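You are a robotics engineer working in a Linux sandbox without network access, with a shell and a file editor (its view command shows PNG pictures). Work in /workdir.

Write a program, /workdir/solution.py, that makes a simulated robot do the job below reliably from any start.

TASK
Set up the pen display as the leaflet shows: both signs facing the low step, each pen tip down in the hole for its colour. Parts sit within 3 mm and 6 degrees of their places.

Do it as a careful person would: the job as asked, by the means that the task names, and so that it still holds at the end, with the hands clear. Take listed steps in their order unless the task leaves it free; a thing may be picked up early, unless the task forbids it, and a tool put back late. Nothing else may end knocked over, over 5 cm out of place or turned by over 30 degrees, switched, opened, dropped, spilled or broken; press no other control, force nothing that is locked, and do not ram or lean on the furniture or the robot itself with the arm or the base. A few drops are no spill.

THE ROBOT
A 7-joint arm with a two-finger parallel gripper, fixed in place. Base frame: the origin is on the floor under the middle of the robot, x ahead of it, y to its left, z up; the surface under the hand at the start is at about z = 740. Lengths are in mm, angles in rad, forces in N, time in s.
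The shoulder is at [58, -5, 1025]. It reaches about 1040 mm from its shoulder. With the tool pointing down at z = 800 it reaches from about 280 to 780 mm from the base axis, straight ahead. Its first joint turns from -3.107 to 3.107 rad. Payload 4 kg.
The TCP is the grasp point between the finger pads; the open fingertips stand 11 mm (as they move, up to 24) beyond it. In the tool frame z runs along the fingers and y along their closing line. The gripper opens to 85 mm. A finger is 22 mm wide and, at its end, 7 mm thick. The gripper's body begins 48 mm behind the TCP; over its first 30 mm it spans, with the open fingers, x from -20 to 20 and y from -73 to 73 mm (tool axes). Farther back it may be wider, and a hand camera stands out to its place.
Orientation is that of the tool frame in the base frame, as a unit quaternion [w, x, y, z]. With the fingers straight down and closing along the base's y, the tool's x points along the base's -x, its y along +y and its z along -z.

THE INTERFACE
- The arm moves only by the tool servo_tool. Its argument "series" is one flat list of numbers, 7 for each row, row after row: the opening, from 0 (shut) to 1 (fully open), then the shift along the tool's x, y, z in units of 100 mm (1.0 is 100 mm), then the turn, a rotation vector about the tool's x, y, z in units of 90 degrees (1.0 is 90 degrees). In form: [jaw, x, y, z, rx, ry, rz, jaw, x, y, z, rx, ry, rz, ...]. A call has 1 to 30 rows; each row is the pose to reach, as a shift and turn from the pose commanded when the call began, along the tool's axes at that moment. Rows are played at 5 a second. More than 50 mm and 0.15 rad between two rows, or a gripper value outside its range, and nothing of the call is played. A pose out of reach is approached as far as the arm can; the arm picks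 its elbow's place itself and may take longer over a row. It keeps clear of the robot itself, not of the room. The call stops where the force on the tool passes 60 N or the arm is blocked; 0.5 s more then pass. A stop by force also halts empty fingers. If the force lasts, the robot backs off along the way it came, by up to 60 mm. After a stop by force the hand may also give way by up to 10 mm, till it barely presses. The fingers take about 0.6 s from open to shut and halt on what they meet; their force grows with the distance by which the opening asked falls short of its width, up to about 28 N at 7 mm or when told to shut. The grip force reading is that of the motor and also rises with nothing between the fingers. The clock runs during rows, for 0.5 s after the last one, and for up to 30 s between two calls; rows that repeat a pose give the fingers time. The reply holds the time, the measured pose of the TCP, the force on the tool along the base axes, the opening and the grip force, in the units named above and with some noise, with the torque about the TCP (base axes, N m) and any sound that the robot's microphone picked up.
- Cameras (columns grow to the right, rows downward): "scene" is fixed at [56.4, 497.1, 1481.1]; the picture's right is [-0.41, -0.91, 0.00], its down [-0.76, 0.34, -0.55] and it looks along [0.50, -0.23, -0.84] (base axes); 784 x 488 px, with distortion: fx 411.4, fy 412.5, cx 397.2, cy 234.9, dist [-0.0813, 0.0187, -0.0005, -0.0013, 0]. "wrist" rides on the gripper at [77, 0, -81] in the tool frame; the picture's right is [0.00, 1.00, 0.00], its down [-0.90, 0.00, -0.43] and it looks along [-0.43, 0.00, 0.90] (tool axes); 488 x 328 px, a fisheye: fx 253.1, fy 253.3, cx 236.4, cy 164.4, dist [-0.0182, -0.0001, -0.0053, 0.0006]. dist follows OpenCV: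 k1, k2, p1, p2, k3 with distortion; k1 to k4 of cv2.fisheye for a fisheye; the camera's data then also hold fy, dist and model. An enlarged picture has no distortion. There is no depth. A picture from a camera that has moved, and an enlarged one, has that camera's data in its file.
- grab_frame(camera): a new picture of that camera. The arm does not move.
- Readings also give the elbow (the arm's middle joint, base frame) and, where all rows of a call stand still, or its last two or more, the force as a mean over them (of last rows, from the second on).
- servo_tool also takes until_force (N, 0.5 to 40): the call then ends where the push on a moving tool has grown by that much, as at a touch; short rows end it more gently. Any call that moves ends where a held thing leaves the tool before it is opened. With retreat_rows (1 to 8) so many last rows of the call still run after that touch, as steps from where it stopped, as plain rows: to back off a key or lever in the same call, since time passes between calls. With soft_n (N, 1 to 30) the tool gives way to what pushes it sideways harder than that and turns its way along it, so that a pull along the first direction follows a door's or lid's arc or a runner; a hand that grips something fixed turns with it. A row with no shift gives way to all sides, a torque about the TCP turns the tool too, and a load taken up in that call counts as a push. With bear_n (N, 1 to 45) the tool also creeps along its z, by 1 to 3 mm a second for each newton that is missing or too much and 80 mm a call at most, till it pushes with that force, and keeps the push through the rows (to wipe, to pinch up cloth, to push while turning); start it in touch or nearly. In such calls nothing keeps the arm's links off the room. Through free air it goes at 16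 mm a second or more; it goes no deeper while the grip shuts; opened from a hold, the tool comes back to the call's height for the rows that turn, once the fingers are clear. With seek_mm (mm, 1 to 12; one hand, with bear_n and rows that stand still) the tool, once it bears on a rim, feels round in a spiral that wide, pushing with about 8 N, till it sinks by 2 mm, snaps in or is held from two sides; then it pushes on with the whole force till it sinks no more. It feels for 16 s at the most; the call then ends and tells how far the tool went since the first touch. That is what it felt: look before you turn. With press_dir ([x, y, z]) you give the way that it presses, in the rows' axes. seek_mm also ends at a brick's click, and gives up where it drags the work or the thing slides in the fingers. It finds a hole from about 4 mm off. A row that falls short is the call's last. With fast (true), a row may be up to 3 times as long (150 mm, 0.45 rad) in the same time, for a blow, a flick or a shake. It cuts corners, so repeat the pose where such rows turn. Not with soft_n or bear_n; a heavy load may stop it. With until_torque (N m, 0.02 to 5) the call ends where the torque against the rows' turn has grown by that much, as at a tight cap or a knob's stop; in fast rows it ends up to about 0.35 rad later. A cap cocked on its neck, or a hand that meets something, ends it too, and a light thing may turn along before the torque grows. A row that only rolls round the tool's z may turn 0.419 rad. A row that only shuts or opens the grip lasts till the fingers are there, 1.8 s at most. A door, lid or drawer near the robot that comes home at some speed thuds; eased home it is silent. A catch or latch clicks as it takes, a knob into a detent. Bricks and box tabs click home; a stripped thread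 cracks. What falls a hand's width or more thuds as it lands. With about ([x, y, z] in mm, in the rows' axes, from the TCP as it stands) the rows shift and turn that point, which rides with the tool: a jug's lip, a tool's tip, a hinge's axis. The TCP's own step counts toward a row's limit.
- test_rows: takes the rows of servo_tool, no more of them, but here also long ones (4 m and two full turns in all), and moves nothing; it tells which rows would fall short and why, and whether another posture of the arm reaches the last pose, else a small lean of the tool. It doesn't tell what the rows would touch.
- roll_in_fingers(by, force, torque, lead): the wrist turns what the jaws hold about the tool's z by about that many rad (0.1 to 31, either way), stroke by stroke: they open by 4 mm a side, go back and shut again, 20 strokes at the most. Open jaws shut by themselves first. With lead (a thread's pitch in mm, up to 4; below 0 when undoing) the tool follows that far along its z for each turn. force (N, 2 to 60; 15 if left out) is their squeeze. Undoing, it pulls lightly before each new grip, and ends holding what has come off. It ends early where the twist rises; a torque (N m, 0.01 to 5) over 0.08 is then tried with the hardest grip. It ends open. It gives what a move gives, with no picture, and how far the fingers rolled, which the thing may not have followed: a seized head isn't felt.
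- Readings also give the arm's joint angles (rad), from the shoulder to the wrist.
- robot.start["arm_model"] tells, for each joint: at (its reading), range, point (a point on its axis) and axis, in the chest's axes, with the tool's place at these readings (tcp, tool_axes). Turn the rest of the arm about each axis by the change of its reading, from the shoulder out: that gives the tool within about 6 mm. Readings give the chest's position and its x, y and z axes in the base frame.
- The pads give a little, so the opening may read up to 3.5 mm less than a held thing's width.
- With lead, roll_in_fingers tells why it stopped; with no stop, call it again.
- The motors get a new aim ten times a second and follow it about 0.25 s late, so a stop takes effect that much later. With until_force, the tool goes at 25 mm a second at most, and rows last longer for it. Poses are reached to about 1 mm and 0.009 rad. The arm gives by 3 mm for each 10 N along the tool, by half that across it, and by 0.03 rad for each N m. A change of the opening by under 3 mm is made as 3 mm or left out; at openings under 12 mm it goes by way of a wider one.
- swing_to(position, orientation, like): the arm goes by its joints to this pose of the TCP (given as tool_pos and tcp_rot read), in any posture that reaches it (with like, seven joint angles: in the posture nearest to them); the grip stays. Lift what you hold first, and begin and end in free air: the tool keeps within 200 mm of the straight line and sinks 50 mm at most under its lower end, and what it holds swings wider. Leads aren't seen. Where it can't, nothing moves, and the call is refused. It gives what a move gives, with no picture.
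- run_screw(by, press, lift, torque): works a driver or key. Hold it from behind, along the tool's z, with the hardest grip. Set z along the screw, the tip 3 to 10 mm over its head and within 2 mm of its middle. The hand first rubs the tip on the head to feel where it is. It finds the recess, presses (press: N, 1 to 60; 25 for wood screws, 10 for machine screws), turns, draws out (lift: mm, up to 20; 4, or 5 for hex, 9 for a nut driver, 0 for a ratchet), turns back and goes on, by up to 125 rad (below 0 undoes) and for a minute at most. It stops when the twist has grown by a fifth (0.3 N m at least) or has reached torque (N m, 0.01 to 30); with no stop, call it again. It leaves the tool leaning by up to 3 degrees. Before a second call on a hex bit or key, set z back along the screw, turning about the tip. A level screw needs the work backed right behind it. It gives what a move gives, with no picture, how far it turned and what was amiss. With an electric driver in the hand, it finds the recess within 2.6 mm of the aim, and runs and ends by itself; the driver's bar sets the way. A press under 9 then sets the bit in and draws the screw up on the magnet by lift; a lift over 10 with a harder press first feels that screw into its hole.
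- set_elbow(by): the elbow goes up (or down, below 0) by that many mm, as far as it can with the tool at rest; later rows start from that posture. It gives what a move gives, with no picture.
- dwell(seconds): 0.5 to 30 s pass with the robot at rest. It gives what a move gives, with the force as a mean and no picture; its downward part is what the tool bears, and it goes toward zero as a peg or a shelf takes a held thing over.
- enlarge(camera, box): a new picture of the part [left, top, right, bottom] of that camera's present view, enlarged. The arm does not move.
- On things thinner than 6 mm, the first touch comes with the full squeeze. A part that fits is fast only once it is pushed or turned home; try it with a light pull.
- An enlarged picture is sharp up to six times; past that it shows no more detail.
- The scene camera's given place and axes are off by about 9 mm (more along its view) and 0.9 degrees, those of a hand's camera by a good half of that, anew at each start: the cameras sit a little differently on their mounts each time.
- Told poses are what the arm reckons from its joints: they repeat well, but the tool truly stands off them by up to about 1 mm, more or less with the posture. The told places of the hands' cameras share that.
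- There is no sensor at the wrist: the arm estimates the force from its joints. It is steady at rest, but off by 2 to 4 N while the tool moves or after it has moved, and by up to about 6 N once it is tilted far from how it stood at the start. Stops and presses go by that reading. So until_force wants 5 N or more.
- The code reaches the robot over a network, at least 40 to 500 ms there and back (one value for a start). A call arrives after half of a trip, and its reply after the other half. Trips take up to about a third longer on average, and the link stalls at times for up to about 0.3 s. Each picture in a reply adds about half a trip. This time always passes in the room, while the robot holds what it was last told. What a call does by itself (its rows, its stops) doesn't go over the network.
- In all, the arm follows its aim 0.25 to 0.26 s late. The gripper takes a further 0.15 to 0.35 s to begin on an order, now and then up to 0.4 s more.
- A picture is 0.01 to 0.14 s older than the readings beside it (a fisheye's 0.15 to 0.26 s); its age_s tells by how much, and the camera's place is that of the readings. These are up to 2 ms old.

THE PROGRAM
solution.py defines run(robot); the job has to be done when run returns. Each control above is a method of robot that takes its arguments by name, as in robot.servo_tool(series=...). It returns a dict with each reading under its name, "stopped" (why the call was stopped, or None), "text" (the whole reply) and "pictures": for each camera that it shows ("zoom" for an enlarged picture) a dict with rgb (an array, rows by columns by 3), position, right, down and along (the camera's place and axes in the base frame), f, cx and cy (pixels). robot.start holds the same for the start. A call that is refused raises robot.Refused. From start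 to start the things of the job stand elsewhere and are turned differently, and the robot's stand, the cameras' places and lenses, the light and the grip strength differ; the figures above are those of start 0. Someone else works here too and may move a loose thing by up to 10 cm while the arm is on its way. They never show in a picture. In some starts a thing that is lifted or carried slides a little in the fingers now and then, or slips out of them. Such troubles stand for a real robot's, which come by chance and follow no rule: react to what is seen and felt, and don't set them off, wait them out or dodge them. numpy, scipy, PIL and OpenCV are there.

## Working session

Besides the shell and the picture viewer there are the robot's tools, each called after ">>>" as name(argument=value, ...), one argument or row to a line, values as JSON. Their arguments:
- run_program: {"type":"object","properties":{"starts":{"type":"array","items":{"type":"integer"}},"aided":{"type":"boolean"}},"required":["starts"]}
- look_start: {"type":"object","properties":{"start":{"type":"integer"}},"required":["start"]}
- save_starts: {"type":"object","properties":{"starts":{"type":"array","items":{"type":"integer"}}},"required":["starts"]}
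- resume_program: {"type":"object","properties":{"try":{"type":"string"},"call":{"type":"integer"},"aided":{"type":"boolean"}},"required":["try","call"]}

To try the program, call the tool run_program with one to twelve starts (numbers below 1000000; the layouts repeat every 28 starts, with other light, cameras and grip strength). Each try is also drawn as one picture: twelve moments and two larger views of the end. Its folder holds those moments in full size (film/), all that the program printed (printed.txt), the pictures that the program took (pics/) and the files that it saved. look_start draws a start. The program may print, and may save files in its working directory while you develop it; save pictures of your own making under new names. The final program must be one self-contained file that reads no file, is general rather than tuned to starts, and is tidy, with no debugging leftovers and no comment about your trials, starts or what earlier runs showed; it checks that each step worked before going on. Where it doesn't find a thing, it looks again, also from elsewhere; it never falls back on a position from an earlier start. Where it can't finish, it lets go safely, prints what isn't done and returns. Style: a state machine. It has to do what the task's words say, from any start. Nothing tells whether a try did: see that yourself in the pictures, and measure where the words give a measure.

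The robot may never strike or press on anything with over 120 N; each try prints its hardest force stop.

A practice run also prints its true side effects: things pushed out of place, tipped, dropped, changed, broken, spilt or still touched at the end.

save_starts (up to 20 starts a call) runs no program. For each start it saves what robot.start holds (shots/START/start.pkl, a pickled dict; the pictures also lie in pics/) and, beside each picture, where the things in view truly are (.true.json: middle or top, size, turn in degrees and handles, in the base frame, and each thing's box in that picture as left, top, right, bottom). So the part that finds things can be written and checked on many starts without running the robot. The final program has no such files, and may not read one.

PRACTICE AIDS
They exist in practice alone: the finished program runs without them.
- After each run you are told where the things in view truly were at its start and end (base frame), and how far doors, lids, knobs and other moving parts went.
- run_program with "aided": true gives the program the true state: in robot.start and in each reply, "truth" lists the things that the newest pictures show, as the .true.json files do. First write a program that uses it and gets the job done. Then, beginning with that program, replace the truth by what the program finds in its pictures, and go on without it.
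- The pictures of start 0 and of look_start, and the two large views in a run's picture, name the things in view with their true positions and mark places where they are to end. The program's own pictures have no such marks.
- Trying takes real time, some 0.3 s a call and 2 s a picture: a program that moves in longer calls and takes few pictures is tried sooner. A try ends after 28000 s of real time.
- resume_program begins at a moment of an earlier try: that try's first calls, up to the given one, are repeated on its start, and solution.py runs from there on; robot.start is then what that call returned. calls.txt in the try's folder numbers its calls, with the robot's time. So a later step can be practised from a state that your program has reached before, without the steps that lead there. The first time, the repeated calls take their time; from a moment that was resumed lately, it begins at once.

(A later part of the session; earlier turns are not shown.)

```bash
cd /workdir/dev && cat p3_arm.py p4_world.py
```

```text
# ---------------------------------------------------------------- arm and cameras

class Trouble(Exception):
    """A step did not work out."""


def reading_pose(reply):
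    w, x, y, z = reply["tcp_rot"]
    return pose(reply["tool_pos"], Rotation.from_quat([x, y, z, w]).as_rotvec())


def camera_pose(picture):
    axes = np.array([picture["right"], picture["down"], picture["along"]], float).T
    return pose(picture["position"], Rotation.from_matrix(axes).as_rotvec())


class Arm:
    """Moves the tool to poses in the base frame. T is where it stands, aim where it would if nothing pushed it."""

    known = True

    def __init__(self, robot):
        self.robot = robot
        self.jaw = 1.0
        self.note(robot.start)
        self.aim = self.T
        model = robot.start["arm_model"]
        shoulder, elbow, wrist = (np.array(model["point"][k], float) for k in (1, 3, 5))
        self.shoulder = np.array([*model["point"][0][:2], shoulder[2]]) + robot.start["chest position"]
        self.wrist = np.array([0, 0, -np.linalg.norm(wrist - model["tcp"])])
        self.links = np.linalg.norm(elbow - shoulder), np.linalg.norm(wrist - elbow)
        self.most_bend = model["range"][5][1] - 0.1

    def note(self, reply):
        self.reply = reply
        self.T = reading_pose(reply)
        self.width = float(reply["grip_width"])
        self.force = np.array(reply["force"], float)
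        self.joints = np.array(reply["joint angles"], float)

    @property
    def holding(self):
        return self.jaw == 0 and self.width > 1.5 and "left the tool" not in str(self.reply["stopped"])

    def series(self, poses):
        back, rows = inv(self.aim), []
        for T in poses:
            d = twist(back @ T)
            rows += [self.jaw, *d[:3] / 100, *d[3:] / (np.pi / 2)]
        return [float(v) for v in rows]

    def play(self, poses, touching=False, **options):
        """Runs through the poses. Tells whether the last one was reached without a stop."""
        for k in range(0, len(poses), 20):
            part = poses[k:k + 20]
            self.note(self.robot.servo_tool(series=self.series(part), **options))
            stopped = bool(self.reply["stopped"])
            unfinished = k + 20 < len(poses)
            self.aim = part[-1] if (touching or unfinished) and not stopped else self.T
            if self.jaw == 0 and not self.holding:
                self.jaw = 0.2
                raise Trouble("the fingers are empty")
            if stopped:
                return False
        return True

    def line(self, goal, step=25.0, start=None):
        start = self.aim if start is None else start
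        turn = Rotation.from_matrix(goal[:3, :3] @ start[:3, :3].T).as_rotvec()
        way = goal[:3, 3] - start[:3, 3]
        n = int(max(1, np.ceil(np.linalg.norm(way) / step), np.ceil(np.linalg.norm(turn) / 0.135)))
        return [shift(*way * k / n) @ turn_about(start[:3, 3], turn * k / n) @ start for k in range(1, n + 1)]

    def move(self, goal, step=25.0, **options):
        return self.play(self.line(goal, step) + [goal], **options)

    def open_to(self, width, goal=None):
        self.jaw = float(np.clip(width / 85, 0, 1))
        self.play([self.aim if goal is None else goal] * 3, touching=True)

    def keep_elbow_up(self):
        if self.reply["elbow"][2] < self.shoulder[2] + 130 and self.stretch(self.T) < -60:
            log("  elbow", self.reply["elbow"], self.joints)  #dbg
            self.note(self.robot.set_elbow(by=300))
            self.aim = self.T
            log("  elbow", self.reply["elbow"], self.joints)  #dbg

    @property
    def twisted(self):
        """Whether the shoulder leans back or the upper arm is rolled far round. From there, joints run into their limits."""
        return self.joints[1] < -0.2 or abs(self.joints[2]) > 2.2

    def unwind(self, height):
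        """Swings into the usual posture, with the hand at this height in front of the robot."""
        bearing = float(np.clip(np.arctan2(self.T[1, 3], self.T[0, 3]), -0.8, 0.8))
        goal = hand_down([*(self.shoulder[:2] + 450 * np.array([np.cos(bearing), np.sin(bearing)])), height], bearing)
        log("  unwind", self.joints)  #dbg
        self.note(self.robot.swing_to(position=goal[:3, 3].tolist(), like=[bearing, 0.3, 0, 1.2, 0, 1.6, 0],
                                      orientation=np.roll(Rotation.from_matrix(goal[:3, :3]).as_quat(), 1).tolist()))
        self.aim = self.T
        log("  unwound", self.joints)  #dbg

    def roll_at(self, goal):
        """The wrist's roll at the goal, with the camera facing away from the robot as zero."""
        return wrap(yaw_of(goal) - np.arctan2(goal[1, 3], goal[0, 3]))

    def stretch(self, T):
        """How far out of easy reach T is: too far, too near or with the wrist bent too much. Below zero if it is within."""
        (upper, fore), way = self.links, apply(T, self.wrist) - self.shoulder
        far = np.linalg.norm(way)
        slope = np.arcsin(way[2] / far) - angle_of((far ** 2 + fore ** 2 - upper ** 2) / (2 * far * fore))
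        bend = angle_of(np.cos(slope) * unit(way[:2]) @ T[:2, 2] + np.sin(slope) * T[2, 2])
        near = max(265 - np.linalg.norm(way[:2]), 300 - far)
        return max(far - (upper + fore - 10), 4 * near, 600 * (bend - self.most_bend))

    def headroom(self, T, most):
        """How far the tool can rise from T, up to most."""
        return next((h - 2 for h in np.arange(2, most, 2) if self.stretch(shift(0, 0, h) @ T) > 0), most)

    def reachable(self, T, pivot=None):
        """T, tipped toward or away from the robot, about the pivot or the TCP, by as much as it takes to reach it."""
        pivot = T[:3, 3] if pivot is None else pivot
        axis = unit(np.cross(pivot - self.shoulder, UP))
        tipped = (turn_about(pivot, axis * lean) @ T for step in np.arange(0, 1.0, 0.02) for lean in (step, -step))
        return next((E for E in tipped if self.stretch(E) <= 0), T)

    def crossing(self, start, goal):
        """Poses on a way between two poses that keeps off the robot's stand and the wrist within its range."""
        sweep_angle = wrap(np.arctan2(goal[1, 3], goal[0, 3]) - np.arctan2(start[1, 3], start[0, 3]))
        roll = self.joints[6] + wrap(self.roll_at(start) - self.joints[6])
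        slack = np.clip(self.joints[6] - roll, -0.3, 0.3)
        spin = wrap(self.roll_at(goal) + slack) - slack - roll + sweep_angle
        if abs(spin) > 5.5 and abs(roll + wrap(spin) - sweep_angle) < np.pi + 0.15:
            spin = wrap(spin)
        tilt = twist(inv(flat(0, 0, 0, spin) @ start) @ goal)[3:]
        way = goal[:3, 3] - start[:3, 3]
        n = int(max(2, np.ceil(np.linalg.norm(way) / 29), np.ceil((abs(spin) + np.linalg.norm(tilt)) / 0.13)))
        least = min(300, *(np.linalg.norm(E[:2, 3] - self.shoulder[:2]) for E in (start, goal)))
        poses = []
        for s in np.arange(n + 1) / n:
            T = flat(0, 0, 0, spin * s) @ start @ pose(turn=tilt * s)
            T[:3, 3] = start[:3, 3] + way * s
            out = T[:2, 3] - self.shoulder[:2]
            T[:2, 3] = self.shoulder[:2] + unit(out) * max(np.linalg.norm(out), least)
            poses.append(T)
        return poses

    def through(self, poses, step=30.0):
        """The poses with so many between them that no row is too long."""
        rows, last = [], self.aim
        for T in poses:
            rows += self.line(T, step, last)
            last = T
        return rows


class Eyes:
    """Takes pictures, without their colour cast, and keeps the hand camera's true place on the hand."""

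    def __init__(self, robot, arm):
        self.robot, self.arm = robot, arm
        first = robot.start["pictures"]["wrist"]
        self.told_mount = inv(arm.T) @ camera_pose(first)
        self.mount = self.told_mount
        colours = np.reshape(first["rgb"], (-1, 3)).astype(float)
        self.white = np.sqrt(3) * np.median(unit(colours[colours.sum(1) >= np.median(colours.sum(1))]), 0)
        self.lens = self.hand_view(first)

    def hand_view(self, picture):
        balanced = dict(picture, rgb=picture["rgb"] / self.white)
        return View(balanced, camera_pose(picture) @ inv(self.told_mount), self.mount, self.arm.width)

    def wide(self):
        return self.hand_view(self.robot.grab_frame(camera="wrist")["pictures"]["wrist"])

    def close(self, shape, T, others, margin=10):
        """An enlarged picture of the hand camera that holds what it can see of the shape."""
        self.lens.carrier, self.lens.mount, self.lens.width = self.arm.T, self.mount, self.arm.width
        points, _ = visible_edges(shape, T, self.lens, others)
        if not len(points):
            return self.wide()
        pixels = self.lens.pixels(apply(T, points))
        size = np.array(self.lens.valid.shape[::-1], float)
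        low, high = np.clip(pixels.min(0) - margin, 0, size), np.clip(pixels.max(0) + margin, 0, size)
        half = np.clip((high - low) / 2, 45, 160)
        middle = np.clip((low + high) / 2, half, size - half)
        box = [float(v) for v in (*(middle - half), *(middle + half))]
        return self.hand_view(self.robot.enlarge(camera="wrist", box=box)["pictures"]["zoom"])


def calibrate(views, poses, mount):
    """The hand camera's mount and the base's pose that agree best with all views of the base.

    poses holds the base as fitted to each view alone."""
    readings = []
    for view, T in zip(views, poses):
        offsets, weights, _, points = edge_terms(BASE, T, view, [], 1.5)
        at, normals = normals_in(view, inv(view.camera) @ T, *visible_edges(BASE, T, view, []))
        readings.append((view, points, at + offsets[:, None] * normals, normals, weights))
    start = flat(*np.mean([T[:2, 3] for T in poses], 0), TABLE_Z + 24, yaw_of(poses[0]))
    weights = np.concatenate([r[4] for r in readings])
    spread = np.array([5, 5, 5, 0.012, 0.012, 0.012, 20, 20, 0.15, 1e-4, 1e-4, 0.1])

    def misses(x):
        base, eye = start @ untwist(x[6:]), mount @ untwist(x[:6])
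        return np.concatenate([((view.project(apply(inv(view.carrier @ eye) @ base, points)) - seen) * normals).sum(1)
                               for view, points, seen, normals, _ in readings])

    x = np.zeros(12)
    for scale in (100, 10, 3, 1.5, 1, 1, 1):
        miss = misses(x)
        slopes = np.stack([(misses(x + 1e-5 * axis) - miss) / 1e-5 for axis in np.eye(12)], -1)
        w = 0.1 * weights / (1 + (miss / scale) ** 2)
        x -= np.linalg.solve((slopes.T * w) @ slopes + np.diag(spread ** -2.0), (slopes.T * w) @ miss + x / spread ** 2)
    return mount @ untwist(x[:6]), start @ untwist(x[6:]), float(np.percentile(np.abs(misses(x)[weights > 0.2]), 85))



# ---------------------------------------------------------------- the things on the table

class Thing:
    """Something with a shape. Its pose is local, in the frame of the holder that it rests on, if it has one."""

    def __init__(self, name, shape):
        self.name, self.shape, self.holder, self.local = name, shape, None, None

    @property
    def known(self):
        return self.local is not None and (self.holder is None or self.holder.known)

    @property
    def T(self):
        return self.local if self.holder is None else self.holder.T @ self.local

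    @property
    def centre(self):
        return apply(self.T, self.shape.middle)

    def set(self, T):
        self.local = T if self.holder is None else inv(self.holder.T) @ T


class Holder(Thing):
    """The base or a board: it lies level on the table, with its top at this height."""

    def __init__(self, name, shape, outline, height):
        super().__init__(name, shape)
        self.outline, self.height = outline, height

    def set(self, T):
        self.local = flat(T[0, 3], T[1, 3], np.clip(T[2, 3], self.height - 1.5, self.height + 1.5), yaw_of(T))


class Seat:
    """A place for a part on a holder.

    Heights count from the seated part: it first touches at sink and is surely in below caught. The hand aims
    for drop, with the part's top tipped toward the front by tilt."""

    def __init__(self, holder, local, sink=0.0, caught=4.0, drop=-1.5, tilt=0.0):
        self.holder, self.local = holder, local
        self.sink, self.caught, self.drop, self.tilt = sink, caught, drop, tilt

    @property
    def T(self):
        return self.holder.T @ self.local


class Part(Thing):
    """A piece of the display, due at this step. seat is its place on the base; place is the seat that it now sits in."""

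    def __init__(self, name, step, kind, place, seat, hue=None):
        super().__init__(name, kind.shape)
        self.step, self.kind, self.seat, self.hue = step, kind, seat, hue
        self.place = self.last_pose = None
        self.troubles, self.drags, self.failed_grasps = 0, 0, []
        if place:
            self.sit(place, place.local)

    @property
    def done(self):
        return self.place is self.seat

    def sit(self, place, local):
        self.place, self.holder, self.local = place, place.holder, local

    def rest_on(self, holder, T):
        self.place, self.holder = None, holder
        self.set(T)

    def lose(self):
        if self.known:
            self.last_pose = self.T
        self.place = self.holder = self.local = None


class Grasp:
    """The tool's pose in the part's frame, the part's width there and the gaps for taking it and for letting go.

    For a shallow grasp the fingertips must be right down on what the part lies on."""

    def __init__(self, T, widths, cost=0.0, shallow=False):
        self.T, self.widths, self.cost, self.shallow = T, widths, cost, shallow
        self.width, self.opening, self.parting = widths


class Kind:
    """How a sort of part is handled.

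    play is the doubt about it in its seat; spins are the turns about its upright axis that leave it the same;
    lies are the turns from upright to the ways it can lie on the table; a fit with a share of clear_fit leaves no doubt."""

    def __init__(self, shape, grasps, play, spins, lies, clear_fit=0.78):
        self.shape, self.grasps, self.play, self.spins, self.lies = shape, grasps, play, spins, lies
        self.clear_fit = clear_fit
        self.points = np.vstack([box_points(box) for box in shape.boxes])
        self.balance = np.unique(np.round(self.points / 7), axis=0).mean(0) * 7

    def alike(self, A, B):
        """Whether the part takes up much the same room at both poses."""
        a, b = apply(A, self.points[::9]), apply(B, self.points)
        return np.linalg.norm(a[:, None] - b, axis=2).min(1).max() < 9

    def miss(self, A, B):
        """How far the part's middle is at B from where it is at A, as a share of what a seat allows, and the angle between."""
        step = inv(A) @ B
        way = apply(step, self.shape.middle) - self.shape.middle
        if self.shape is PEN:
            return np.linalg.norm(way / (6, 6, 12)), angle_of(step[2, 2])
        return np.linalg.norm(way) / 2.6, apart(A, B)[1]

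    def lying(self, lie, x, y, z, yaw=0.0):
        """Its pose when it lies in this way on a surface at height z, with its centre of mass over x, y."""
        T = pose(turn=lie) @ shift(*-self.balance)
        return flat(x, y, z - apply(T, self.shape.points)[:, 2].min(), yaw) @ T

    def upper_face(self, T):
        """A frame on top of the lying part, over its centre of mass, with x along its length and z out of it."""
        along = T[:3, np.argmax(self.shape.high - self.shape.low)]
        up = UP if self.shape is PEN else T[:3, np.argmax(np.abs(T[2, :3]))]
        across = unit(np.cross(up * np.sign(up[2]), along))
        frame = shift(*apply(T, self.balance))
        frame[:3, :3] = np.stack([along, across, np.cross(along, across)], -1)
        return frame @ shift(0, 0, 5.5 if self.shape is PEN else apply(inv(frame) @ T, self.points)[:, 2].max())


SLANTS = (0.65, 0.92, np.pi / 2, 2.0, 2.25)


def both_ends(x, z, widths, lean=0.0, cost=0.0):
    """Grasps across a long part with the camera toward either end."""
    return [Grasp(flat(0, 0, 0, yaw) @ hand_down((x, 0, z), 0, lean), widths, cost) for yaw in HALF_TURNS]


def lying_grasps(frames, widths, thickness, slants=SLANTS, cost=14):
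    """Grasps with the fingertips on a part that lies down; the slanted ones can stand it up.

    In each frame x points up from the lying part and z toward the end that will be on top."""
    grasps, reach = [], finger_reach(widths[0])
    for slant in slants:
        for camera, sign in ((0, 1), (np.pi, -1)):
            hand = hand_down((0, 0, 0), camera, sign * slant) @ shift(0, 0, 6 - reach)
            lowest = apply(hand, [(11, 0, reach), (-11, 0, reach)])[:, 0].min()
            grasps += [Grasp(frame @ shift(0.5 - thickness / 2 - lowest) @ hand, widths, cost, thickness < 8)
                       for frame in frames]
    return grasps


def side_grasps():
    """Best is the grasp over the centre of mass, leaning away from the post; the others need less reach."""
    places = [(16, 72, 0.4, 0), (16, 72, 0.52, 2)] + [(-22, z, lean, 5 + 10 * lean + (z - 42) / 20)
                                                      for lean in (0, 0.12, 0.24, 0.36, 0.48) for z in (42, 60)]
    return ([Grasp(hand_down((0, y, z), -np.pi / 2, lean), (6, 22, 20), cost) for y, z, lean, cost in places]
            + lying_grasps([flat(0, 57, z, yaw) for z in (112, 160) for yaw in HALF_TURNS], (22, 34, 32), 6))


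def rail_grasps():
    """Best is the deep grasp; the others need less room."""
    places = [(-6, 15.8, 45, 0), (-6, 21.5, 46, 3), (-6, 21.5, 42, 4), (-30, 21.5, 42, 6), (30, 21.5, 42, 6)]
    return [grasp for x, z, opening, cost in places for grasp in both_ends(x, z, (36, opening, min(opening, 44)), 0, cost)]


def sign_grasps(height, z, widths):
    """A sign is pinched from above. One that lies is taken by its edges, if need be near an end, beyond the notch."""
    grasps = [grasp for x in (4, 30, 55) for lean in (0, 0.2, -0.2, 0.4, -0.4, 0.6, -0.6)
              for grasp in both_ends(x, z + 8 * abs(lean), widths, lean, x / 20 + 5 * abs(lean))]
    for along, slants in ((0, SLANTS), (55, SLANTS), (83, SLANTS[:3])):
        frames = [flat(0, 0, height / 2, yaw) @ pose(turn=(0, np.pi / 2, 0)) @ flat(0, 0, along, face)
                  for yaw in HALF_TURNS for face in (np.pi / 2, -np.pi / 2)]
        grasps += lying_grasps(frames, (height, height + 10, height + 8), 4, slants, 14 + along / 12)
    return grasps


HALF_TURNS, QUARTER_TURNS, EIGHTH_TURNS = (np.arange(n) * 2 * np.pi / n for n in (2, 4, 8))
UPRIGHT, X_UP, X_DOWN = (0, 0, 0), (0, -np.pi / 2, 0), (0, np.pi / 2, 0)
Y_UP, Y_DOWN = (np.pi / 2, 0, 0), (-np.pi / 2, 0, 0)
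SIGN_PLAY = doubt([1.5, 1.5, 0.7], [0.03, 0.003, 0.008])

SIDES = Kind(SIDE, side_grasps(), doubt([1.5, 1.5, 0.7], [0.004, 0.012, 0.01]), [0], [X_UP, X_DOWN])
RISERS = Kind(RISER, both_ends(-6, 30, (36, 52, 44)) + both_ends(-6, 42, (36, 48, 44), 0, 3) + both_ends(-6, 50, (36, 43, 44), 0, 6),
              doubt([2, 2, 1], [0.01, 0.01, 0.02]), HALF_TURNS, [UPRIGHT], 0.65)
RAILS = Kind(RAIL, rail_grasps(), doubt([2, 2, 0.7], [0.005, 0.005, 0.02]), HALF_TURNS, [UPRIGHT])
PRICES = Kind(PRICE, sign_grasps(32, 36, (4, 20, 8)), SIGN_PLAY, [0], [Y_UP, Y_DOWN], 0.66)
HEADERS = Kind(HEADER, sign_grasps(50, 41, (4, 20, 18)), SIGN_PLAY, [0], [Y_UP, Y_DOWN], 0.66)
PENS = Kind(PEN, [Grasp(hand_down((0, 0, 134), yaw), (11, 28, 19)) for yaw in QUARTER_TURNS]
            + lying_grasps([shift(0, 0, z) for z in (30, 60, 90, 122)], (11, 24, 19), 11),
            doubt([1, 1, 1], [0.02, 0.02, 1e-4], shift(0, 0, 40)), QUARTER_TURNS, [X_UP])
STAND, SIGNS = (SIDES, RISERS, RAILS), (PRICES, HEADERS)

SIDE_HUE, RISER_HUE, PRICE_HUE = 39, 182, 51

# The leaflet's pens, back row first, with their hue in degrees and their seats.
PEN_SEATS = [("green", 147, (-40, 24, 25.5)), ("blue", 220, (0, 24, 25.5)), ("purple", 263, (40, 24, 25.5)),
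             ("red", 354, (-40, -22, -6.5)), ("gold", 39, (0, -22, -6.5)), ("pink", 330, (40, -22, -6.5))]


class World:
    """What is known of the table's things. The parts are listed in the leaflet's order.

    rests are the boards' seats for each kind; spots are where a part can be laid down or stood on end for a new grasp."""

    def __init__(self, hand):
        self.hand = hand
        base = self.base = Holder("base", BASE, BASE, TABLE_Z + 24)
        parts_board = self.parts_board = Holder("parts board", PARTS_BOARD, BOARD, TABLE_Z + 18)
        pen_board = self.pen_board = Holder("pen board", PEN_BOARD, BOARD, TABLE_Z + 18)
        self.holders = [base, pen_board, parts_board]
        side_slots = [Seat(parts_board, shift(x, 55, 0), 14) for x in (0, -75)]
        rail_rests = [Seat(parts_board, shift(0, y, 8), 2) for y in (-109, -52)]
        sign_slots = [Seat(pen_board, shift(0, y, -8), 8, 5.5) for y in (40, 105)]
        sockets = [Seat(pen_board, shift(x, y, 0), 40, 25, drop=2) for y in (-100, -40) for x in (-60, 0, 60)]
        self.rests = {SIDES: side_slots, RISERS: [], RAILS: rail_rests, PRICES: sign_slots, HEADERS: sign_slots,
                      PENS: sockets}
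        self.spots = {kind: [] for kind in self.rests}
        for kind, holder, x, y, yaws in ((SIDES, base, -40, 0, EIGHTH_TURNS), (SIDES, base, 40, 0, EIGHTH_TURNS),
                                         (PRICES, parts_board, 0, 62, EIGHTH_TURNS), (HEADERS, parts_board, 0, 62, EIGHTH_TURNS),
                                         (PENS, parts_board, 0, 55, QUARTER_TURNS[1::2])):
            self.spots[kind] += [Seat(holder, kind.lying(lie, x, y, 0, yaw)) for lie in kind.lies for yaw in yaws]
        for kind in SIGNS:
            self.spots[kind] += [Seat(parts_board, kind.lying(end, 0, 55, -14, yaw), 14, 8)
                                 for end in (X_UP, X_DOWN) for yaw in QUARTER_TURNS[1::2]]
        self.riser = Part("riser", 2, RISERS, None, Seat(base, shift(0, 24, -6), 6, 2.5), RISER_HUE)
        self.signs = [Part("price sign", 5, PRICES, sign_slots[0], Seat(base, shift(0, -54, 4), 22, 10.5, 4, 0.07), PRICE_HUE),
                      Part("header sign", 5, HEADERS, sign_slots[1], Seat(base, shift(0, 57, 164), 26, 9.5))]
        self.pens = [Part(f"{colour} pen", 6, PENS, socket, Seat(base, shift(*at), 63, 45, 2), hue)
                     for (colour, hue, at), socket in zip(PEN_SEATS, sockets)]
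        self.parts = [Part("left side", 1, SIDES, side_slots[0], Seat(base, shift(-75, 0, 0), 14), SIDE_HUE),
                      Part("right side", 1, SIDES, side_slots[1], Seat(base, shift(75, 0, 0), 14), SIDE_HUE),
                      self.riser,
                      Part("low rail", 3, RAILS, rail_rests[0], Seat(base, shift(0, -22, 48), 12)),
                      Part("high rail", 4, RAILS, rail_rests[1], Seat(base, shift(0, 24, 80), 12)),
                      *self.signs, *self.pens]

    def free(self, seats):
        return [seat for seat in seats if all(part.place is not seat for part in self.parts)]

    def seats_for(self, part):
        """The free seats on the boards and the base that the part would fit."""
        return self.free(self.rests[part.kind] + [other.seat for other in self.parts if other.kind is part.kind])

    def stopovers(self, part):
        """The rests and spots that have room for the part."""
        return [seat for seat in self.free(self.rests[part.kind]) + self.spots[part.kind]
                if self.gap(apply(seat.T, part.kind.points), part, seat.holder) > 3]

    def dressed(self, holder):
        """The holder with the parts in its seats as one shape, and what else may hide it."""
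        load = [part for part in self.parts if part.holder is holder and part.place]
        shape = joined([(holder.shape, (0, 0, 0))] + [(part.shape, part.place.local[:3, 3]) for part in load])
        return shape, self.solids(holder, *load)

    def standing(self, *left_out):
        return [t for t in self.holders + self.parts if t.known and t not in left_out and t.holder is not self.hand]

    def solids(self, *left_out):
        """What may hide edges in a picture."""
        things = [t for t in self.holders + self.parts if t.known and t not in left_out]
        return [(t.shape.boxes, t.T, -0.3 if t in self.holders else 2.2 if t.shape is PEN else 0.6) for t in things]

    def gap(self, points, *left_out, most=30.0):
        """The least distance of the points from the table and the things on it, up to most; below zero inside of one."""
        columns = np.ascontiguousarray(points.T)
        least = min(most, columns[2].min() - TABLE_Z)
        for thing in self.standing(*left_out):
            T, boxes, margin = thing.T, thing.shape.boxes, 1.5 * max(least, 0) + 3
            corners = apply(T, thing.shape.corners)
            near = ((columns > corners.min(0)[:, None] - margin) & (columns < corners.max(0)[:, None] + margin)).all(0)
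            if near.any():
                local = apply(inv(T), points[near]).T
                outside = np.maximum(boxes[:, 0, :, None] - local, local - boxes[:, 1, :, None]).max(1)
                least = min(least, outside.min() - 1.6 * (thing.shape is PEN))
        return least

    def can_be_at(self, part, T):
        """Whether the part can be at T: sunk into the table or a holder only at a seat, and no deeper than that goes."""
        def lowest(T):
            return apply(T, part.kind.points)[:, 2].min()

        seats = self.seats_for(part) + [spot for spot in self.spots[part.kind] if spot.sink]
        leeway = 12 if part.kind is PENS else 5
        return (any(apart(seat.T, T)[0] < 35 and seat.T[:3, 2] @ T[:3, 2] > 0.7 and lowest(T) > lowest(seat.T) - leeway
                    for seat in seats) or self.gap(apply(T, part.kind.points), *self.parts) > -3.5)

    def rested(self, part, T):
        """T made level and set onto the table or a holder, if the part is so near to lying there."""
        points = part.kind.points
        for lie in part.kind.lies:
            up = T[:3, :3] @ pose(turn=lie)[2, :3]
            if up[2] > np.cos(0.045):
                level = turn_about(apply(T, part.kind.balance), np.cross(up, UP)) @ T
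                clearance = self.gap(apply(level, points) + 6 * UP, *self.parts) - 6 - 1.65 * (part.kind is PENS)
                if abs(clearance) < 4:
                    return shift(0, 0, -clearance) @ level
        return T

    def fallen(self, part, T):
        """Where the part would meet something if it fell from T without turning."""
        points = apply(T, part.kind.points)
        return shift(0, 0, -next(h for h in range(0, 1500, 2) if self.gap(points - h * UP, part) < 1)) @ T

    def lift_to_free(self, part, T):
        """How far the part must rise from T to be free of what it sits in or on."""
        points = apply(T, part.kind.points)
        return 5 + next((h for h in range(6, 76, 2) if self.gap(points + h * UP, part) > 1.5), 76)

    def lift_needed(self, points, margin=25.0):
        """How far the points must rise to pass over everything."""
        lift = TABLE_Z + 75 - points[:, 2].min()
        for thing in self.standing():
            level = flat(*thing.T[:3, 3], yaw_of(thing.T))
            local = apply(inv(level), points)
            corners = apply(inv(level) @ thing.T, thing.shape.corners).reshape(-1, 8, 3)
            for low, high in zip(corners.min(1), corners.max(1)):
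                over = ((local[:, :2] > low[:2] - margin) & (local[:, :2] < high[:2] + margin)).all(1)
                if over.any():
                    lift = max(lift, high[2] + 18 - local[over, 2].min())
        return lift
```

```bash
cd /workdir/dev && cat p5_look.py p6_move.py
```

```text
# ---------------------------------------------------------------- finding things

ROUGH = doubt([5, 5, 8], [0.015, 0.015, 0.05])
ON_TABLE = doubt([2, 2, 0.6], [0.002, 0.002, 0.012])
ASKEW = doubt([4, 4, 4], [0.1, 0.1, 0.06])


def ranked(fits):
    return sorted(fits, key=lambda fit: -fit.share ** 2 * np.sqrt(fit.count))


def find_level(holder, shape, centre, half, views, others, spread):
    """The best fit of a holder, dressed as shape, that lies within half of centre. Its outline fits either way round."""
    def either_way(T, views):
        return [refine(shape, T @ flat(0, 0, 0, flip), views, others, spread) for flip in HALF_TURNS]

    level, yaws = shift(*centre[:2], holder.height), np.arange(0, np.pi, 0.05)
    fits = [fit for view in views for T in sweep(holder.outline, level, view, others, half, yaws, 6)
            for fit in either_way(T, [view])]
    return ranked(either_way(hunt(shape, ranked(fits)[0].T, views, others, spread).T, views))[0]


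def fit_steps(T, view, others, tool):
    """A side in the fingers shows only its rim: the edges across it tell how it has slid, the others how it leans."""
    slides = doubt([3, 0, 5], [0, 0.08, 0], tool)[:, [0, 2, 4]]
    slide = best_twists(lambda twists, blur: edge_scores(SIDE_STEPS, T, twists, view, others, blur), slides, 6000, 0.08)[0]
    return hunt(SIDE, T @ untwist(slide), [view], others, doubt([0.01, 0.6, 0.01], [0.006, 1e-4, 0.006], tool), 300)


def pen_samples(eye):
    """Points on a pen's coloured part, and points just outside of that part's outline as it is seen from eye."""
    heights = np.r_[21.5:32:1.5, 32:128:6, 128:144.5:1]
    axis, radii = heights[:, None] * UP, np.interp(heights, *PEN_COLOURED)[:, None]
    side = unit(np.cross(UP, eye))
    spokes = [np.cos(angle) * side + np.sin(angle) * np.cross(UP, side) for angle in EIGHTH_TURNS]
    inside = np.vstack([axis + k * (radii - 1.2) * side for k in (-1, 0, 1)])
    around = np.vstack([axis + (radii + 1.5) * spoke for spoke in spokes]
                       + [z * UP + r * spoke for z, r in ((18.5, 4), (16.5, 4), (146.5, 1.5)) for spoke in spokes])
    rays = around[:, None] + unit(around - eye)[:, None] * np.arange(-30, 31, 1.5)[:, None]
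    covered = np.hypot(rays[..., 0], rays[..., 1]) < np.interp(rays[..., 2], *PEN_COLOURED, left=-1, right=-1) + 0.7
    return inside, around[~covered.any(1)]


def contrast(view, hue, T, twists, samples, blur):
    """By how much more the hue shows at a shape's inner samples than at its outer ones, at each of these twists from T."""
    inside, outside = (lookup(view.field(blur, hue), scattered(view, T, twists, points)).mean(1) for points in samples)
    return inside - outside


def fit_pen(hue, T, views, others, spread, tries=1500):
    """A pen's glitter blurs its edges, so it is fitted by its colour. The colour's contrast stands for the share."""
    samples = [(view, [points[view.unhidden(apply(T, points), others)]
                       for points in pen_samples(apply(inv(T), view.camera[:3, 3]))]) for view in views]

    def score(twists, blur):
        return sum((contrast(view, hue, T, twists, pair, blur) for view, pair in samples if min(map(len, pair)) >= 12),
                   np.zeros(len(twists))) / len(views)

    best = best_twists(score, spread, tries, 0.01)[:1]
    found = T @ untwist(best[0])
    in_view = sum(view.unhidden(apply(found, np.arange(20.0, 145.0)[:, None] * UP), others).sum() for view in views)
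    return Fit(found, np.sqrt(max(score(best, 1.0)[0], 0.0) * 1.2), in_view)


def fit_pen_end(T, view, others, tool):
    """A pen in the fingers shows little but where its colour ends. Returns the least turn and slide that agree with that."""
    end = 20 * UP + 5.5 * unit(apply(inv(T), view.camera[:3, 3]) * (1, 1, 0))

    def moved(turn, slide):
        return T @ tool @ pose(turn=(0, 0.08 * turn, 0)) @ inv(tool) @ shift(0, 0, -2 * slide)

    def pixels(steps):
        return view.pixels(np.array([apply(moved(*step), end) for step in steps]))

    here, turned, slid = pixels([(0, 0), (0.1, 0), (0, 0.1)])
    steps = np.linspace(-5, 5, 251)[:, None] * unit(np.array([turned - here, slid - here]) @ (slid - here))
    tints = unit(lookup(view.soft, pixels(steps)) + 10) - np.median(unit(view.soft + 10), (0, 1))
    own = np.median(tints[:40], 0)
    agreement = (tints @ own - np.linalg.norm(np.cross(tints, own), axis=1)) / (own @ own)
    last = np.argmax(np.cumsum(np.clip(agreement, -0.3, 0.7) - 0.3))
    clear = view.unhidden(np.array([apply(moved(*steps[k]), end) for k in (0, last, 125)]), others).all()
    log("  pen end", steps[last], clear, own)  #dbg
    return moved(*steps[last]) if clear and 40 < last < 245 else T


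def pen_stands(hue, T, views, others):
    """Whether views from different sides all show a pen in a seat at T. To one alone, a pen that leans may look the same."""
    fits = [fit_pen(hue, T, [view], others, 2 * PENS.play) for view in views]
    log("  stands", [(round(fit.share, 2), fit.count, fit.blind) for fit in fits])  #dbg
    return sum(fit.good(0.6, 20) for fit in fits) >= 2 and all(fit.good(0.42, 15) or fit.blind for fit in fits)


def pen_colour(hue, T, views, others):
    """How well the upper end of a pen at T, where it doesn't mirror the light, agrees with the hue."""
    points = apply(T, np.arange(122.0, 145.0, 0.5)[:, None] * UP)
    colours = np.vstack([lookup(view.soft, view.pixels(points[view.unhidden(points, others)])) for view in views])
    return float(likeness(colours, hue).mean()) if len(colours) else 0.0


def hue_patches(view, hue, z, width, others):
    """The larger patches of this hue that are less wide than width, each as points at height z."""
    image, plane = view.top_down(z, view.camera[:2, 3], 560, 2.0)
    mask = cv2.morphologyEx(likeness(image, hue), cv2.MORPH_TOPHAT, np.ones((width // 2, width // 2))) > 0.25
    mask[mask] = view.unhidden(plane[mask], others)
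    count, labels = cv2.connectedComponents(cv2.morphologyEx(mask.astype(np.uint8), cv2.MORPH_CLOSE, np.ones((3, 3))))
    sizes = np.bincount(labels.ravel())
    return [plane[labels == k] for k in sorted(range(1, count), key=lambda k: -sizes[k])[:5] if sizes[k] > 80]


def loosely(part):
    """The doubt about a part that may lean on something."""
    middle = shift(*part.shape.middle)
    return doubt([12, 12, 14], [0.25, 0.25, 1e-4], middle) if part.kind is PENS else doubt([5] * 3, [0.14] * 3, middle)


def fit_near(part, T, views, others, spread, tries=1500):
    if part.kind is PENS:
        return fit_pen(part.hue, T, views, others, spread, tries)
    return hunt(part.shape, T, views, others, spread, tries)


def plate_samples(shape):
    """Points on a flat shape's middle plane: some just within its outline, some just outside of it."""
    normal = np.eye(3)[np.argmin(shape.high - shape.low)]
    out = np.cross(shape.tangents, normal)
    points = np.vstack([shape.points + k * out for k in (-5, 5)])[np.tile(np.linalg.norm(out, axis=1) > 0.5, 2)]
    points -= np.outer(points @ normal, normal)
    within = ((points[:, None] > shape.boxes[:, 0]) & (points[:, None] < shape.boxes[:, 1])).all(2).any(1)
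    return points[within][::5], points[~within][::5]


def silhouette_poses(part, view, middles):
    """Poses, tilted ones too, at which a flat part would cover a patch of its hue that has one of these middles."""
    samples, found = plate_samples(part.shape), []
    spread = doubt([14] * 3, [0.45] * 3, shift(*part.kind.balance))
    for T in (part.kind.lying(lie, *middle[:2], middle[2] - 10, yaw) for middle in middles for lie in part.kind.lies for yaw in EIGHTH_TURNS):
        best = best_twists(lambda twists, blur: contrast(view, part.hue, T, twists, samples, blur), spread, 1500)[:1]
        found.append((contrast(view, part.hue, T, best, samples, 1.4)[0], T @ untwist(best[0])))
    return [T for _, T in sorted(found, key=lambda option: -option[0])[:4]]


def unexplained(view, part, world):
    """The view without the other things' edges, which could be taken for the part's."""
    rest = View(view.lens, view.carrier, view.mount, view.width)
    for thing in world.standing(part, *world.pens) if part.kind is not PENS else ():
        points, tangents = visible_edges(thing.shape, thing.T, view, world.solids(part, thing))
        strokes = view.pixels(apply(thing.T, np.stack([points - 2.2 * tangents, points + 2.2 * tangents], 1)))
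        cv2.polylines(rest.valid, list(np.round(strokes).astype(np.int32)), False, 0, 2)
    return rest


def level_poses(part, view, others, areas):
    """Poses in which the view may show the part lying level in one of the areas, each given by its centre and half its width."""
    poses = [T for centre, half in areas for lie in part.kind.lies for z in TABLE_Z + np.array([0, 22, 54]) for T in
             sweep(part.shape, part.kind.lying(lie, *centre[:2], z), view, others, half, np.arange(0, 6.28, 0.06))]
    return [fit.T for fit in ranked(refine(part.shape, T, [view], others, ASKEW) for T in poses)[:6]]


def in_reach(point):
    return 330 < np.linalg.norm(point[:2]) < 900


def lying_poses(part, view, rest, others):
    """Poses in which the part may lie on the table or on other things, going by the view's hues and the edges of the rest."""
    kind, eye = part.kind, view.camera[:3, 3]
    patches = hue_patches(view, part.hue, TABLE_Z + 45, 26 if kind is PENS else 110, others) if part.hue else []
    if kind is PENS:
        return [kind.lying(X_UP, *(eye + (patch.mean(0) - eye) * (eye[2] - z - 5) / (eye[2] - patch[0, 2]))[:2], z,
                           main_direction(patch)) for patch in patches for z in (TABLE_Z + 6, TABLE_Z + 45)]
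    middles = [patch.mean(0) for patch in patches if in_reach(patch.mean(0))]
    areas = [(middle, 50) for middle in middles]
    if kind is RISERS:
        return level_poses(part, rest, others, areas)
    return level_poses(part, rest, others, areas + [(eye, 330)]) + silhouette_poses(part, view, middles)


def guess_poses(part, view, world):
    """Fits of a lost part to the view, best first: in a seat, under the place where it was last, or lying loose."""
    others, last, rest = world.solids(part), part.last_pose, unexplained(view, part, world)
    seated = [min((seat.T @ flat(0, 0, 0, spin) for spin in HALF_TURNS), key=lambda T: apart(T, last)[1])
              for seat in world.seats_for(part)]
    fallen = [world.fallen(part, last @ turn_about(part.kind.balance, (pitch, 0, 0))) for pitch in (0, 0.45, -0.45)]
    fits = [fit_near(part, T, [rest], others, loosely(part), 3000)
            for T in seated + [last] + fallen + lying_poses(part, view, rest, others)]
    return ranked(fit for fit in fits if fit.good(0.5) and world.can_be_at(part, fit.T)
                  and in_reach(apply(fit.T, part.shape.middle)))


def loose_fits(part, T, views, others):
    """Fits of the part near T, to close views.

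    A pen or sign may lie either way round, a sign on either face; a sign that stands on end leans one way or the other."""
    def closing_in(T, scales):
        for scale in scales:
            fit = fit_near(part, T, views, others, scale * loosely(part), int(1500 + 4500 * scale))
            T = fit.T
        return fit

    if part.kind is PENS:
        rough = closing_in(T, (1.5, 1, 0.3)).T
        return [closing_in(rough @ turn_about((0, 0, 82.5), (flip, 0, 0)), (0.3, 0.1)) for flip in HALF_TURNS]
    fits = [closing_in(T, (scale, 0.3)) for scale in (1, 0.5)]
    if part.kind in SIGNS and abs(T[2, 0]) > 0.9:
        fits += [closing_in(T @ turn_about((-88 * T[2, 0], 0, 0), (0, 0, lean)), (0.5, 0.3)) for lean in (-0.18, 0.18)]
    if part.kind in SIGNS:
        fits.append(closing_in(ranked(fits)[0].T @ turn_about(part.shape.middle, (0, np.pi, 0)), (0.3, 0.15)))
    for fit in fits:
        if part.kind in SIGNS and not faces_front(part.shape, fit.T, views, others):
            fit.T = fit.T @ flat(0, 0, 0, np.pi)
    return fits


def faces_front(sign, T, views, others):
    """Whether a sign at T has its print on the front. Print makes the brightness of a face vary."""
    x, z = np.meshgrid(np.arange(-65.0, 65.0, 0.7), np.arange(12.0, sign.high[2] - 5, 0.7))
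    votes = 0.0
    for view in views:
        facing = -unit(apply(inv(T), view.camera[:3, 3]) - sign.middle)[1]
        points = apply(T, np.stack([x, np.full_like(x, -2 * np.sign(facing)), z], -1))
        seen = view.unhidden(points.reshape(-1, 3), others).reshape(x.shape)
        grey = lookup(view.soft, view.pixels(points)).mean(2)
        steps = np.abs(grey[:, 3:] - grey[:, :-3])[seen[:, 3:] & seen[:, :-3]]
        if len(steps) > 300:
            log("  print", round(facing, 2), steps.mean() / (grey.mean() + 20))  #dbg
            votes += facing * np.clip(steps.mean() / (grey.mean() + 20) / 0.026 - 1, -1, 1)
    return votes >= 0


# ---------------------------------------------------------------- moving among the things

DRAG_OPENING = 36
SWING_HEIGHT = TABLE_Z + 440


class Transfer:
    """One move of a part: the grasp, the seat that it goes to and its pose there, in the holder's frame."""

    def __init__(self, grasp, seat, seated, cost):
        self.grasp, self.seat, self.seated, self.cost = grasp, seat, seated, cost

    @property
    def T(self):
        return self.seat.holder.T @ self.seated


def strokes(kind, way, length):
    """Poses of the fingertips on a part's upper face for dragging it this way, each with how far they and the part go.

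    They press behind its middle, so that its leading edge doesn't dig in. A pen that goes sideways rolls:
    half as far as the fingertips, and only until it nears their edge."""
    across = QUARTER_TURNS[1::2]
    if kind is not PENS:
        holds = [(yaw, lean, 11 * np.sign(lean)) for yaw in (QUARTER_TURNS if kind is SIDES else across)
                 for lean in (0.15, -0.15, 0.4, -0.4, 0.6, -0.6)]
    elif abs(way[0]) > 0.5:
        holds = [(yaw, 0, edge) for yaw in across for edge in (0, 7, -7)]
    else:
        return [(hand_down((9 - gain) * way, yaw), 2 * gain, gain) for gain in (16, 11, 6, 3) for yaw in across]
    return [(hand_down(-5 * way, yaw, lean) @ shift(-edge), length, length) for yaw, lean, edge in holds]


class Mover:
    """Chooses poses and ways for the hand that keep clear of the things and within the arm's reach."""

    def __init__(self, arm, world):
        self.arm, self.world = arm, world

    def body(self, T):
        """Points all over the hand at T and what it holds, with room for that to slide and swing down."""
        points = [apply(T, hand_points(round(self.arm.width))[::3])]
        for part in self.world.parts:
            if part.holder is self.arm:
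                overhang = np.linalg.norm((apply(T @ part.local, part.kind.balance) - apply(T, (0, 0, 10)))[:2])
                points += [apply(T @ part.local, part.kind.points) - sag * UP for sag in (0, 20 + 1.6 * overhang)]
        return np.vstack(points)

    def rising(self, T, height):
        """The way up from T: straight as far as the arm reaches, then tipping."""
        height = max(height, 0)
        return [T, shift(0, 0, self.arm.headroom(T, height)) @ T, self.arm.reachable(shift(0, 0, height) @ T)]

    def sinking(self, T):
        """The way down to T from the hand's present height."""
        return self.rising(T, self.arm.aim[2, 3] - T[2, 3])[::-1]

    def above(self, T, least, margin):
        """T raised until the hand is over all that stands within margin of it."""
        return self.rising(T, max(least, self.world.lift_needed(self.body(T), margin)))[-1]

    def run_up(self, pick, opening):
        """A pose behind a grasp that the hand can come straight down to, past the part itself."""
        def room(T):
            return min(self.world.gap(apply(T, hand_points(opening)) + h * UP, most=2) for h in range(0, 140, 10))

        return max((shift(0, 0, 6) @ pick @ shift(0, 0, -back) for back in (24, 36, 48)), key=room)

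    def vantage(self, target, yaw, distance):
        """A pose from which the hand camera has the target in the clear part of its picture."""
        target = np.asarray(target, float)
        for far in distance + 30 * np.arange(8):
            T = self.arm.reachable(hand_down(target + (far - 81) * UP, yaw) @ shift(0.27 * far - 77), target)
            if self.world.gap(self.body(T)) > 20:
                break
        return T

    def legs_to(self, goal):
        """The way to the goal: straight if that is free, else over the things between and then down.

        The elbow may sink where the hand tips much, so that is done high up."""
        arm, world = self.arm, self.world
        path = arm.crossing(arm.aim, goal)
        tipping = max(goal[2, 2], arm.aim[2, 2]) > -0.7 and apart(goal, arm.aim)[1] > 0.3
        if not tipping and all(world.gap(self.body(T)) >= 30 and arm.stretch(T) < 2 for T in path):
            return [path]
        level = max(TABLE_Z + 330 * tipping, *(T[2, 3] + max(world.lift_needed(self.body(T)), 0) for T in path))
        for height in level + np.array([0, 20, 40, 70]):
            across = [arm.reachable(shift(0, 0, height - T[2, 3]) @ T) for T in path]
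            if all(world.gap(self.body(T)) >= 14 for T in across):
                break
        log("  way", round(min(world.gap(self.body(T)) for T in across), 1), "level", round(height))  #dbg
        return [self.rising(arm.aim, height - arm.aim[2, 3]) + across, self.rising(goal, height - goal[2, 3])[::-1]]

    def travel(self, goal):
        arm = self.arm
        for last_try in (False, False, True):
            if arm.twisted or last_try:
                arm.play(arm.through(self.rising(arm.aim, SWING_HEIGHT - arm.aim[2, 3])))
                arm.unwind(SWING_HEIGHT)
            for leg in self.legs_to(goal):
                if not arm.play(arm.through(leg) + leg[-1:]):
                    log("  travel stop", arm.reply["stopped"], arm.joints)  #dbg
                    if np.linalg.norm(arm.force) > 15:
                        raise Trouble("the hand met something on its way")
                    break
                arm.keep_elbow_up()
            distance, angle = apart(goal, arm.T)
            if distance < 5 and angle < 0.04:
                return
            log("  travel miss", distance, angle, arm.reply["stopped"], arm.joints)  #dbg
        raise Trouble("the hand did not get there")

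    # ---- choosing grasps

    def hand_cost(self, part, T, opening, lift):
        """How awkward it is to have the hand at T, and to come and go; infinite where it lacks room or reach."""
        stretch, roll = self.arm.stretch(shift(0, 0, lift) @ T), abs(self.arm.roll_at(T))
        if T[2, 2] > -0.45 or stretch > 7:
            return np.inf
        points, gap = apply(T, hand_points(opening)), 2.0
        for up, back in ((1.5, 0), (1.5, 15), (6, 24), (20, 0), (30, 30)):
            gap = self.world.gap(points + up * UP - back * T[:3, 2], part, most=gap)
            if gap < -1:
                return np.inf
        return 2 - gap + 0.3 * max(stretch + 5, 0) + 0.15 * roll + 2 * max(roll - 2.7, 0)

    def puts(self, part, seat, grasps, onward):
        """The moves into the seat. onward(T) is the cost of what has to follow from there."""
        spins = part.kind.spins if seat is part.seat or part.kind is PENS else HALF_TURNS
        for spin in spins if seat.local[2, 2] > 0.9 else [0]:
            seated = seat.local @ flat(0, 0, 0, spin)
            rest = onward(seat.holder.T @ seated)
            for grasp in grasps if rest < np.inf else ():
                hand = seat.holder.T @ shift(0, -60 * seat.tilt) @ seated @ grasp.T
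                cost = self.hand_cost(part, hand, grasp.parting, seat.sink + 8)
                looks_back = 1 + (seated @ grasp.T)[1, 0] if seat is part.seat else 0
                if cost < np.inf:
                    yield Transfer(grasp, seat, seated, rest + cost + grasp.cost + 3 * looks_back)

    def cheapest(self, part, T, moves):
        """The cheapest of the moves for a part at T, with its whole cost; infinite if none can take it there."""
        lift, best = self.world.lift_to_free(part, T), (np.inf, None)
        for move in moves:
            if move.cost < best[0]:
                cost = move.cost + self.hand_cost(part, T @ move.grasp.T, move.grasp.opening, lift)
                cost += 4 * part.failed_grasps.count(move.grasp)
                best = min(best, (cost, move), key=lambda option: option[0])
        return best

    def routes(self, part, grasps):
        """Yields the moves into the part's seat, then those that come one, two and three new grasps before them."""
        seats, moves = [part.seat], None
        for _ in range(4):
            later = moves and [move for move in moves if move.grasp in part.kind.grasps]
            found = [move for seat in seats for move in self.puts(
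                part, seat, grasps, lambda T: 0.0 if later is None else self.cheapest(part, T, later)[0])]
            moves = list({move.grasp: move for move in sorted(found, key=lambda move: -move.cost)}.values())[::-1]
            yield moves
            seats = self.world.stopovers(part)

    def plan(self, part):
        """The part's next move: to its seat or, where no grasp serves at both ends, to a stopover. None if there is none."""
        options = (self.cheapest(part, part.T, moves) for moves in self.routes(part, part.kind.grasps))
        return next((move for cost, move in options if cost < np.inf), None)

    def replan(self, part, grasp):
        """The next move of a part that is held in this grasp. None if there is none."""
        return next((move for moves in self.routes(part, part.kind.grasps + [grasp]) for move in moves
                     if move.grasp is grasp), None)

    def drag_ways(self, part):
        """Yields places for the fingertips on a lying part that they can't get round, with their step and the part's."""
        world, top, points = self.world, part.kind.upper_face(part.T), apply(part.T, part.kind.points)
        if top[2, 2] < 0.9 or np.ptp(points @ top[:3, 2]) > 40:
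            return
        moves = [move for moves in self.routes(part, part.kind.grasps) for move in moves]
        room = min(world.gap(points + 3 * UP, part), 1.0)

        def steps(way, length):
            return [shift(*top[:3, :3] @ way * length * k) for k in (0, 0.4, 0.8, 1)]

        for length in (16, 30, 45, 60, 80, 110, 140, 175):
            for angle in EIGHTH_TURNS[[2, 6, 0, 4, 1, 3, 5, 7]][:4 if part.kind is PENS else 8]:
                way = np.array([np.cos(angle), np.sin(angle), 0])
                if (all(world.gap(apply(step, points) + 3 * UP, part) >= room for step in steps(way, length))
                        and all(self.cheapest(part, step @ part.T, moves)[0] < np.inf for step in steps(way, length)[2:])):
                    options = [(top @ tips @ shift(0, 0, -finger_reach(DRAG_OPENING)), steps(way, stroke), gain)
                               for tips, stroke, gain in strokes(part.kind, way, length)]
                    costs = [sum(self.hand_cost(part, step @ hand, DRAG_OPENING, 0) for step in path) - 2 * gain
                             for hand, path, gain in options]
                    if min(costs) < np.inf:
                        hand, path, gain = options[np.argmin(costs)]
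                        yield hand, path[-1], steps(way, gain)[-1]
```

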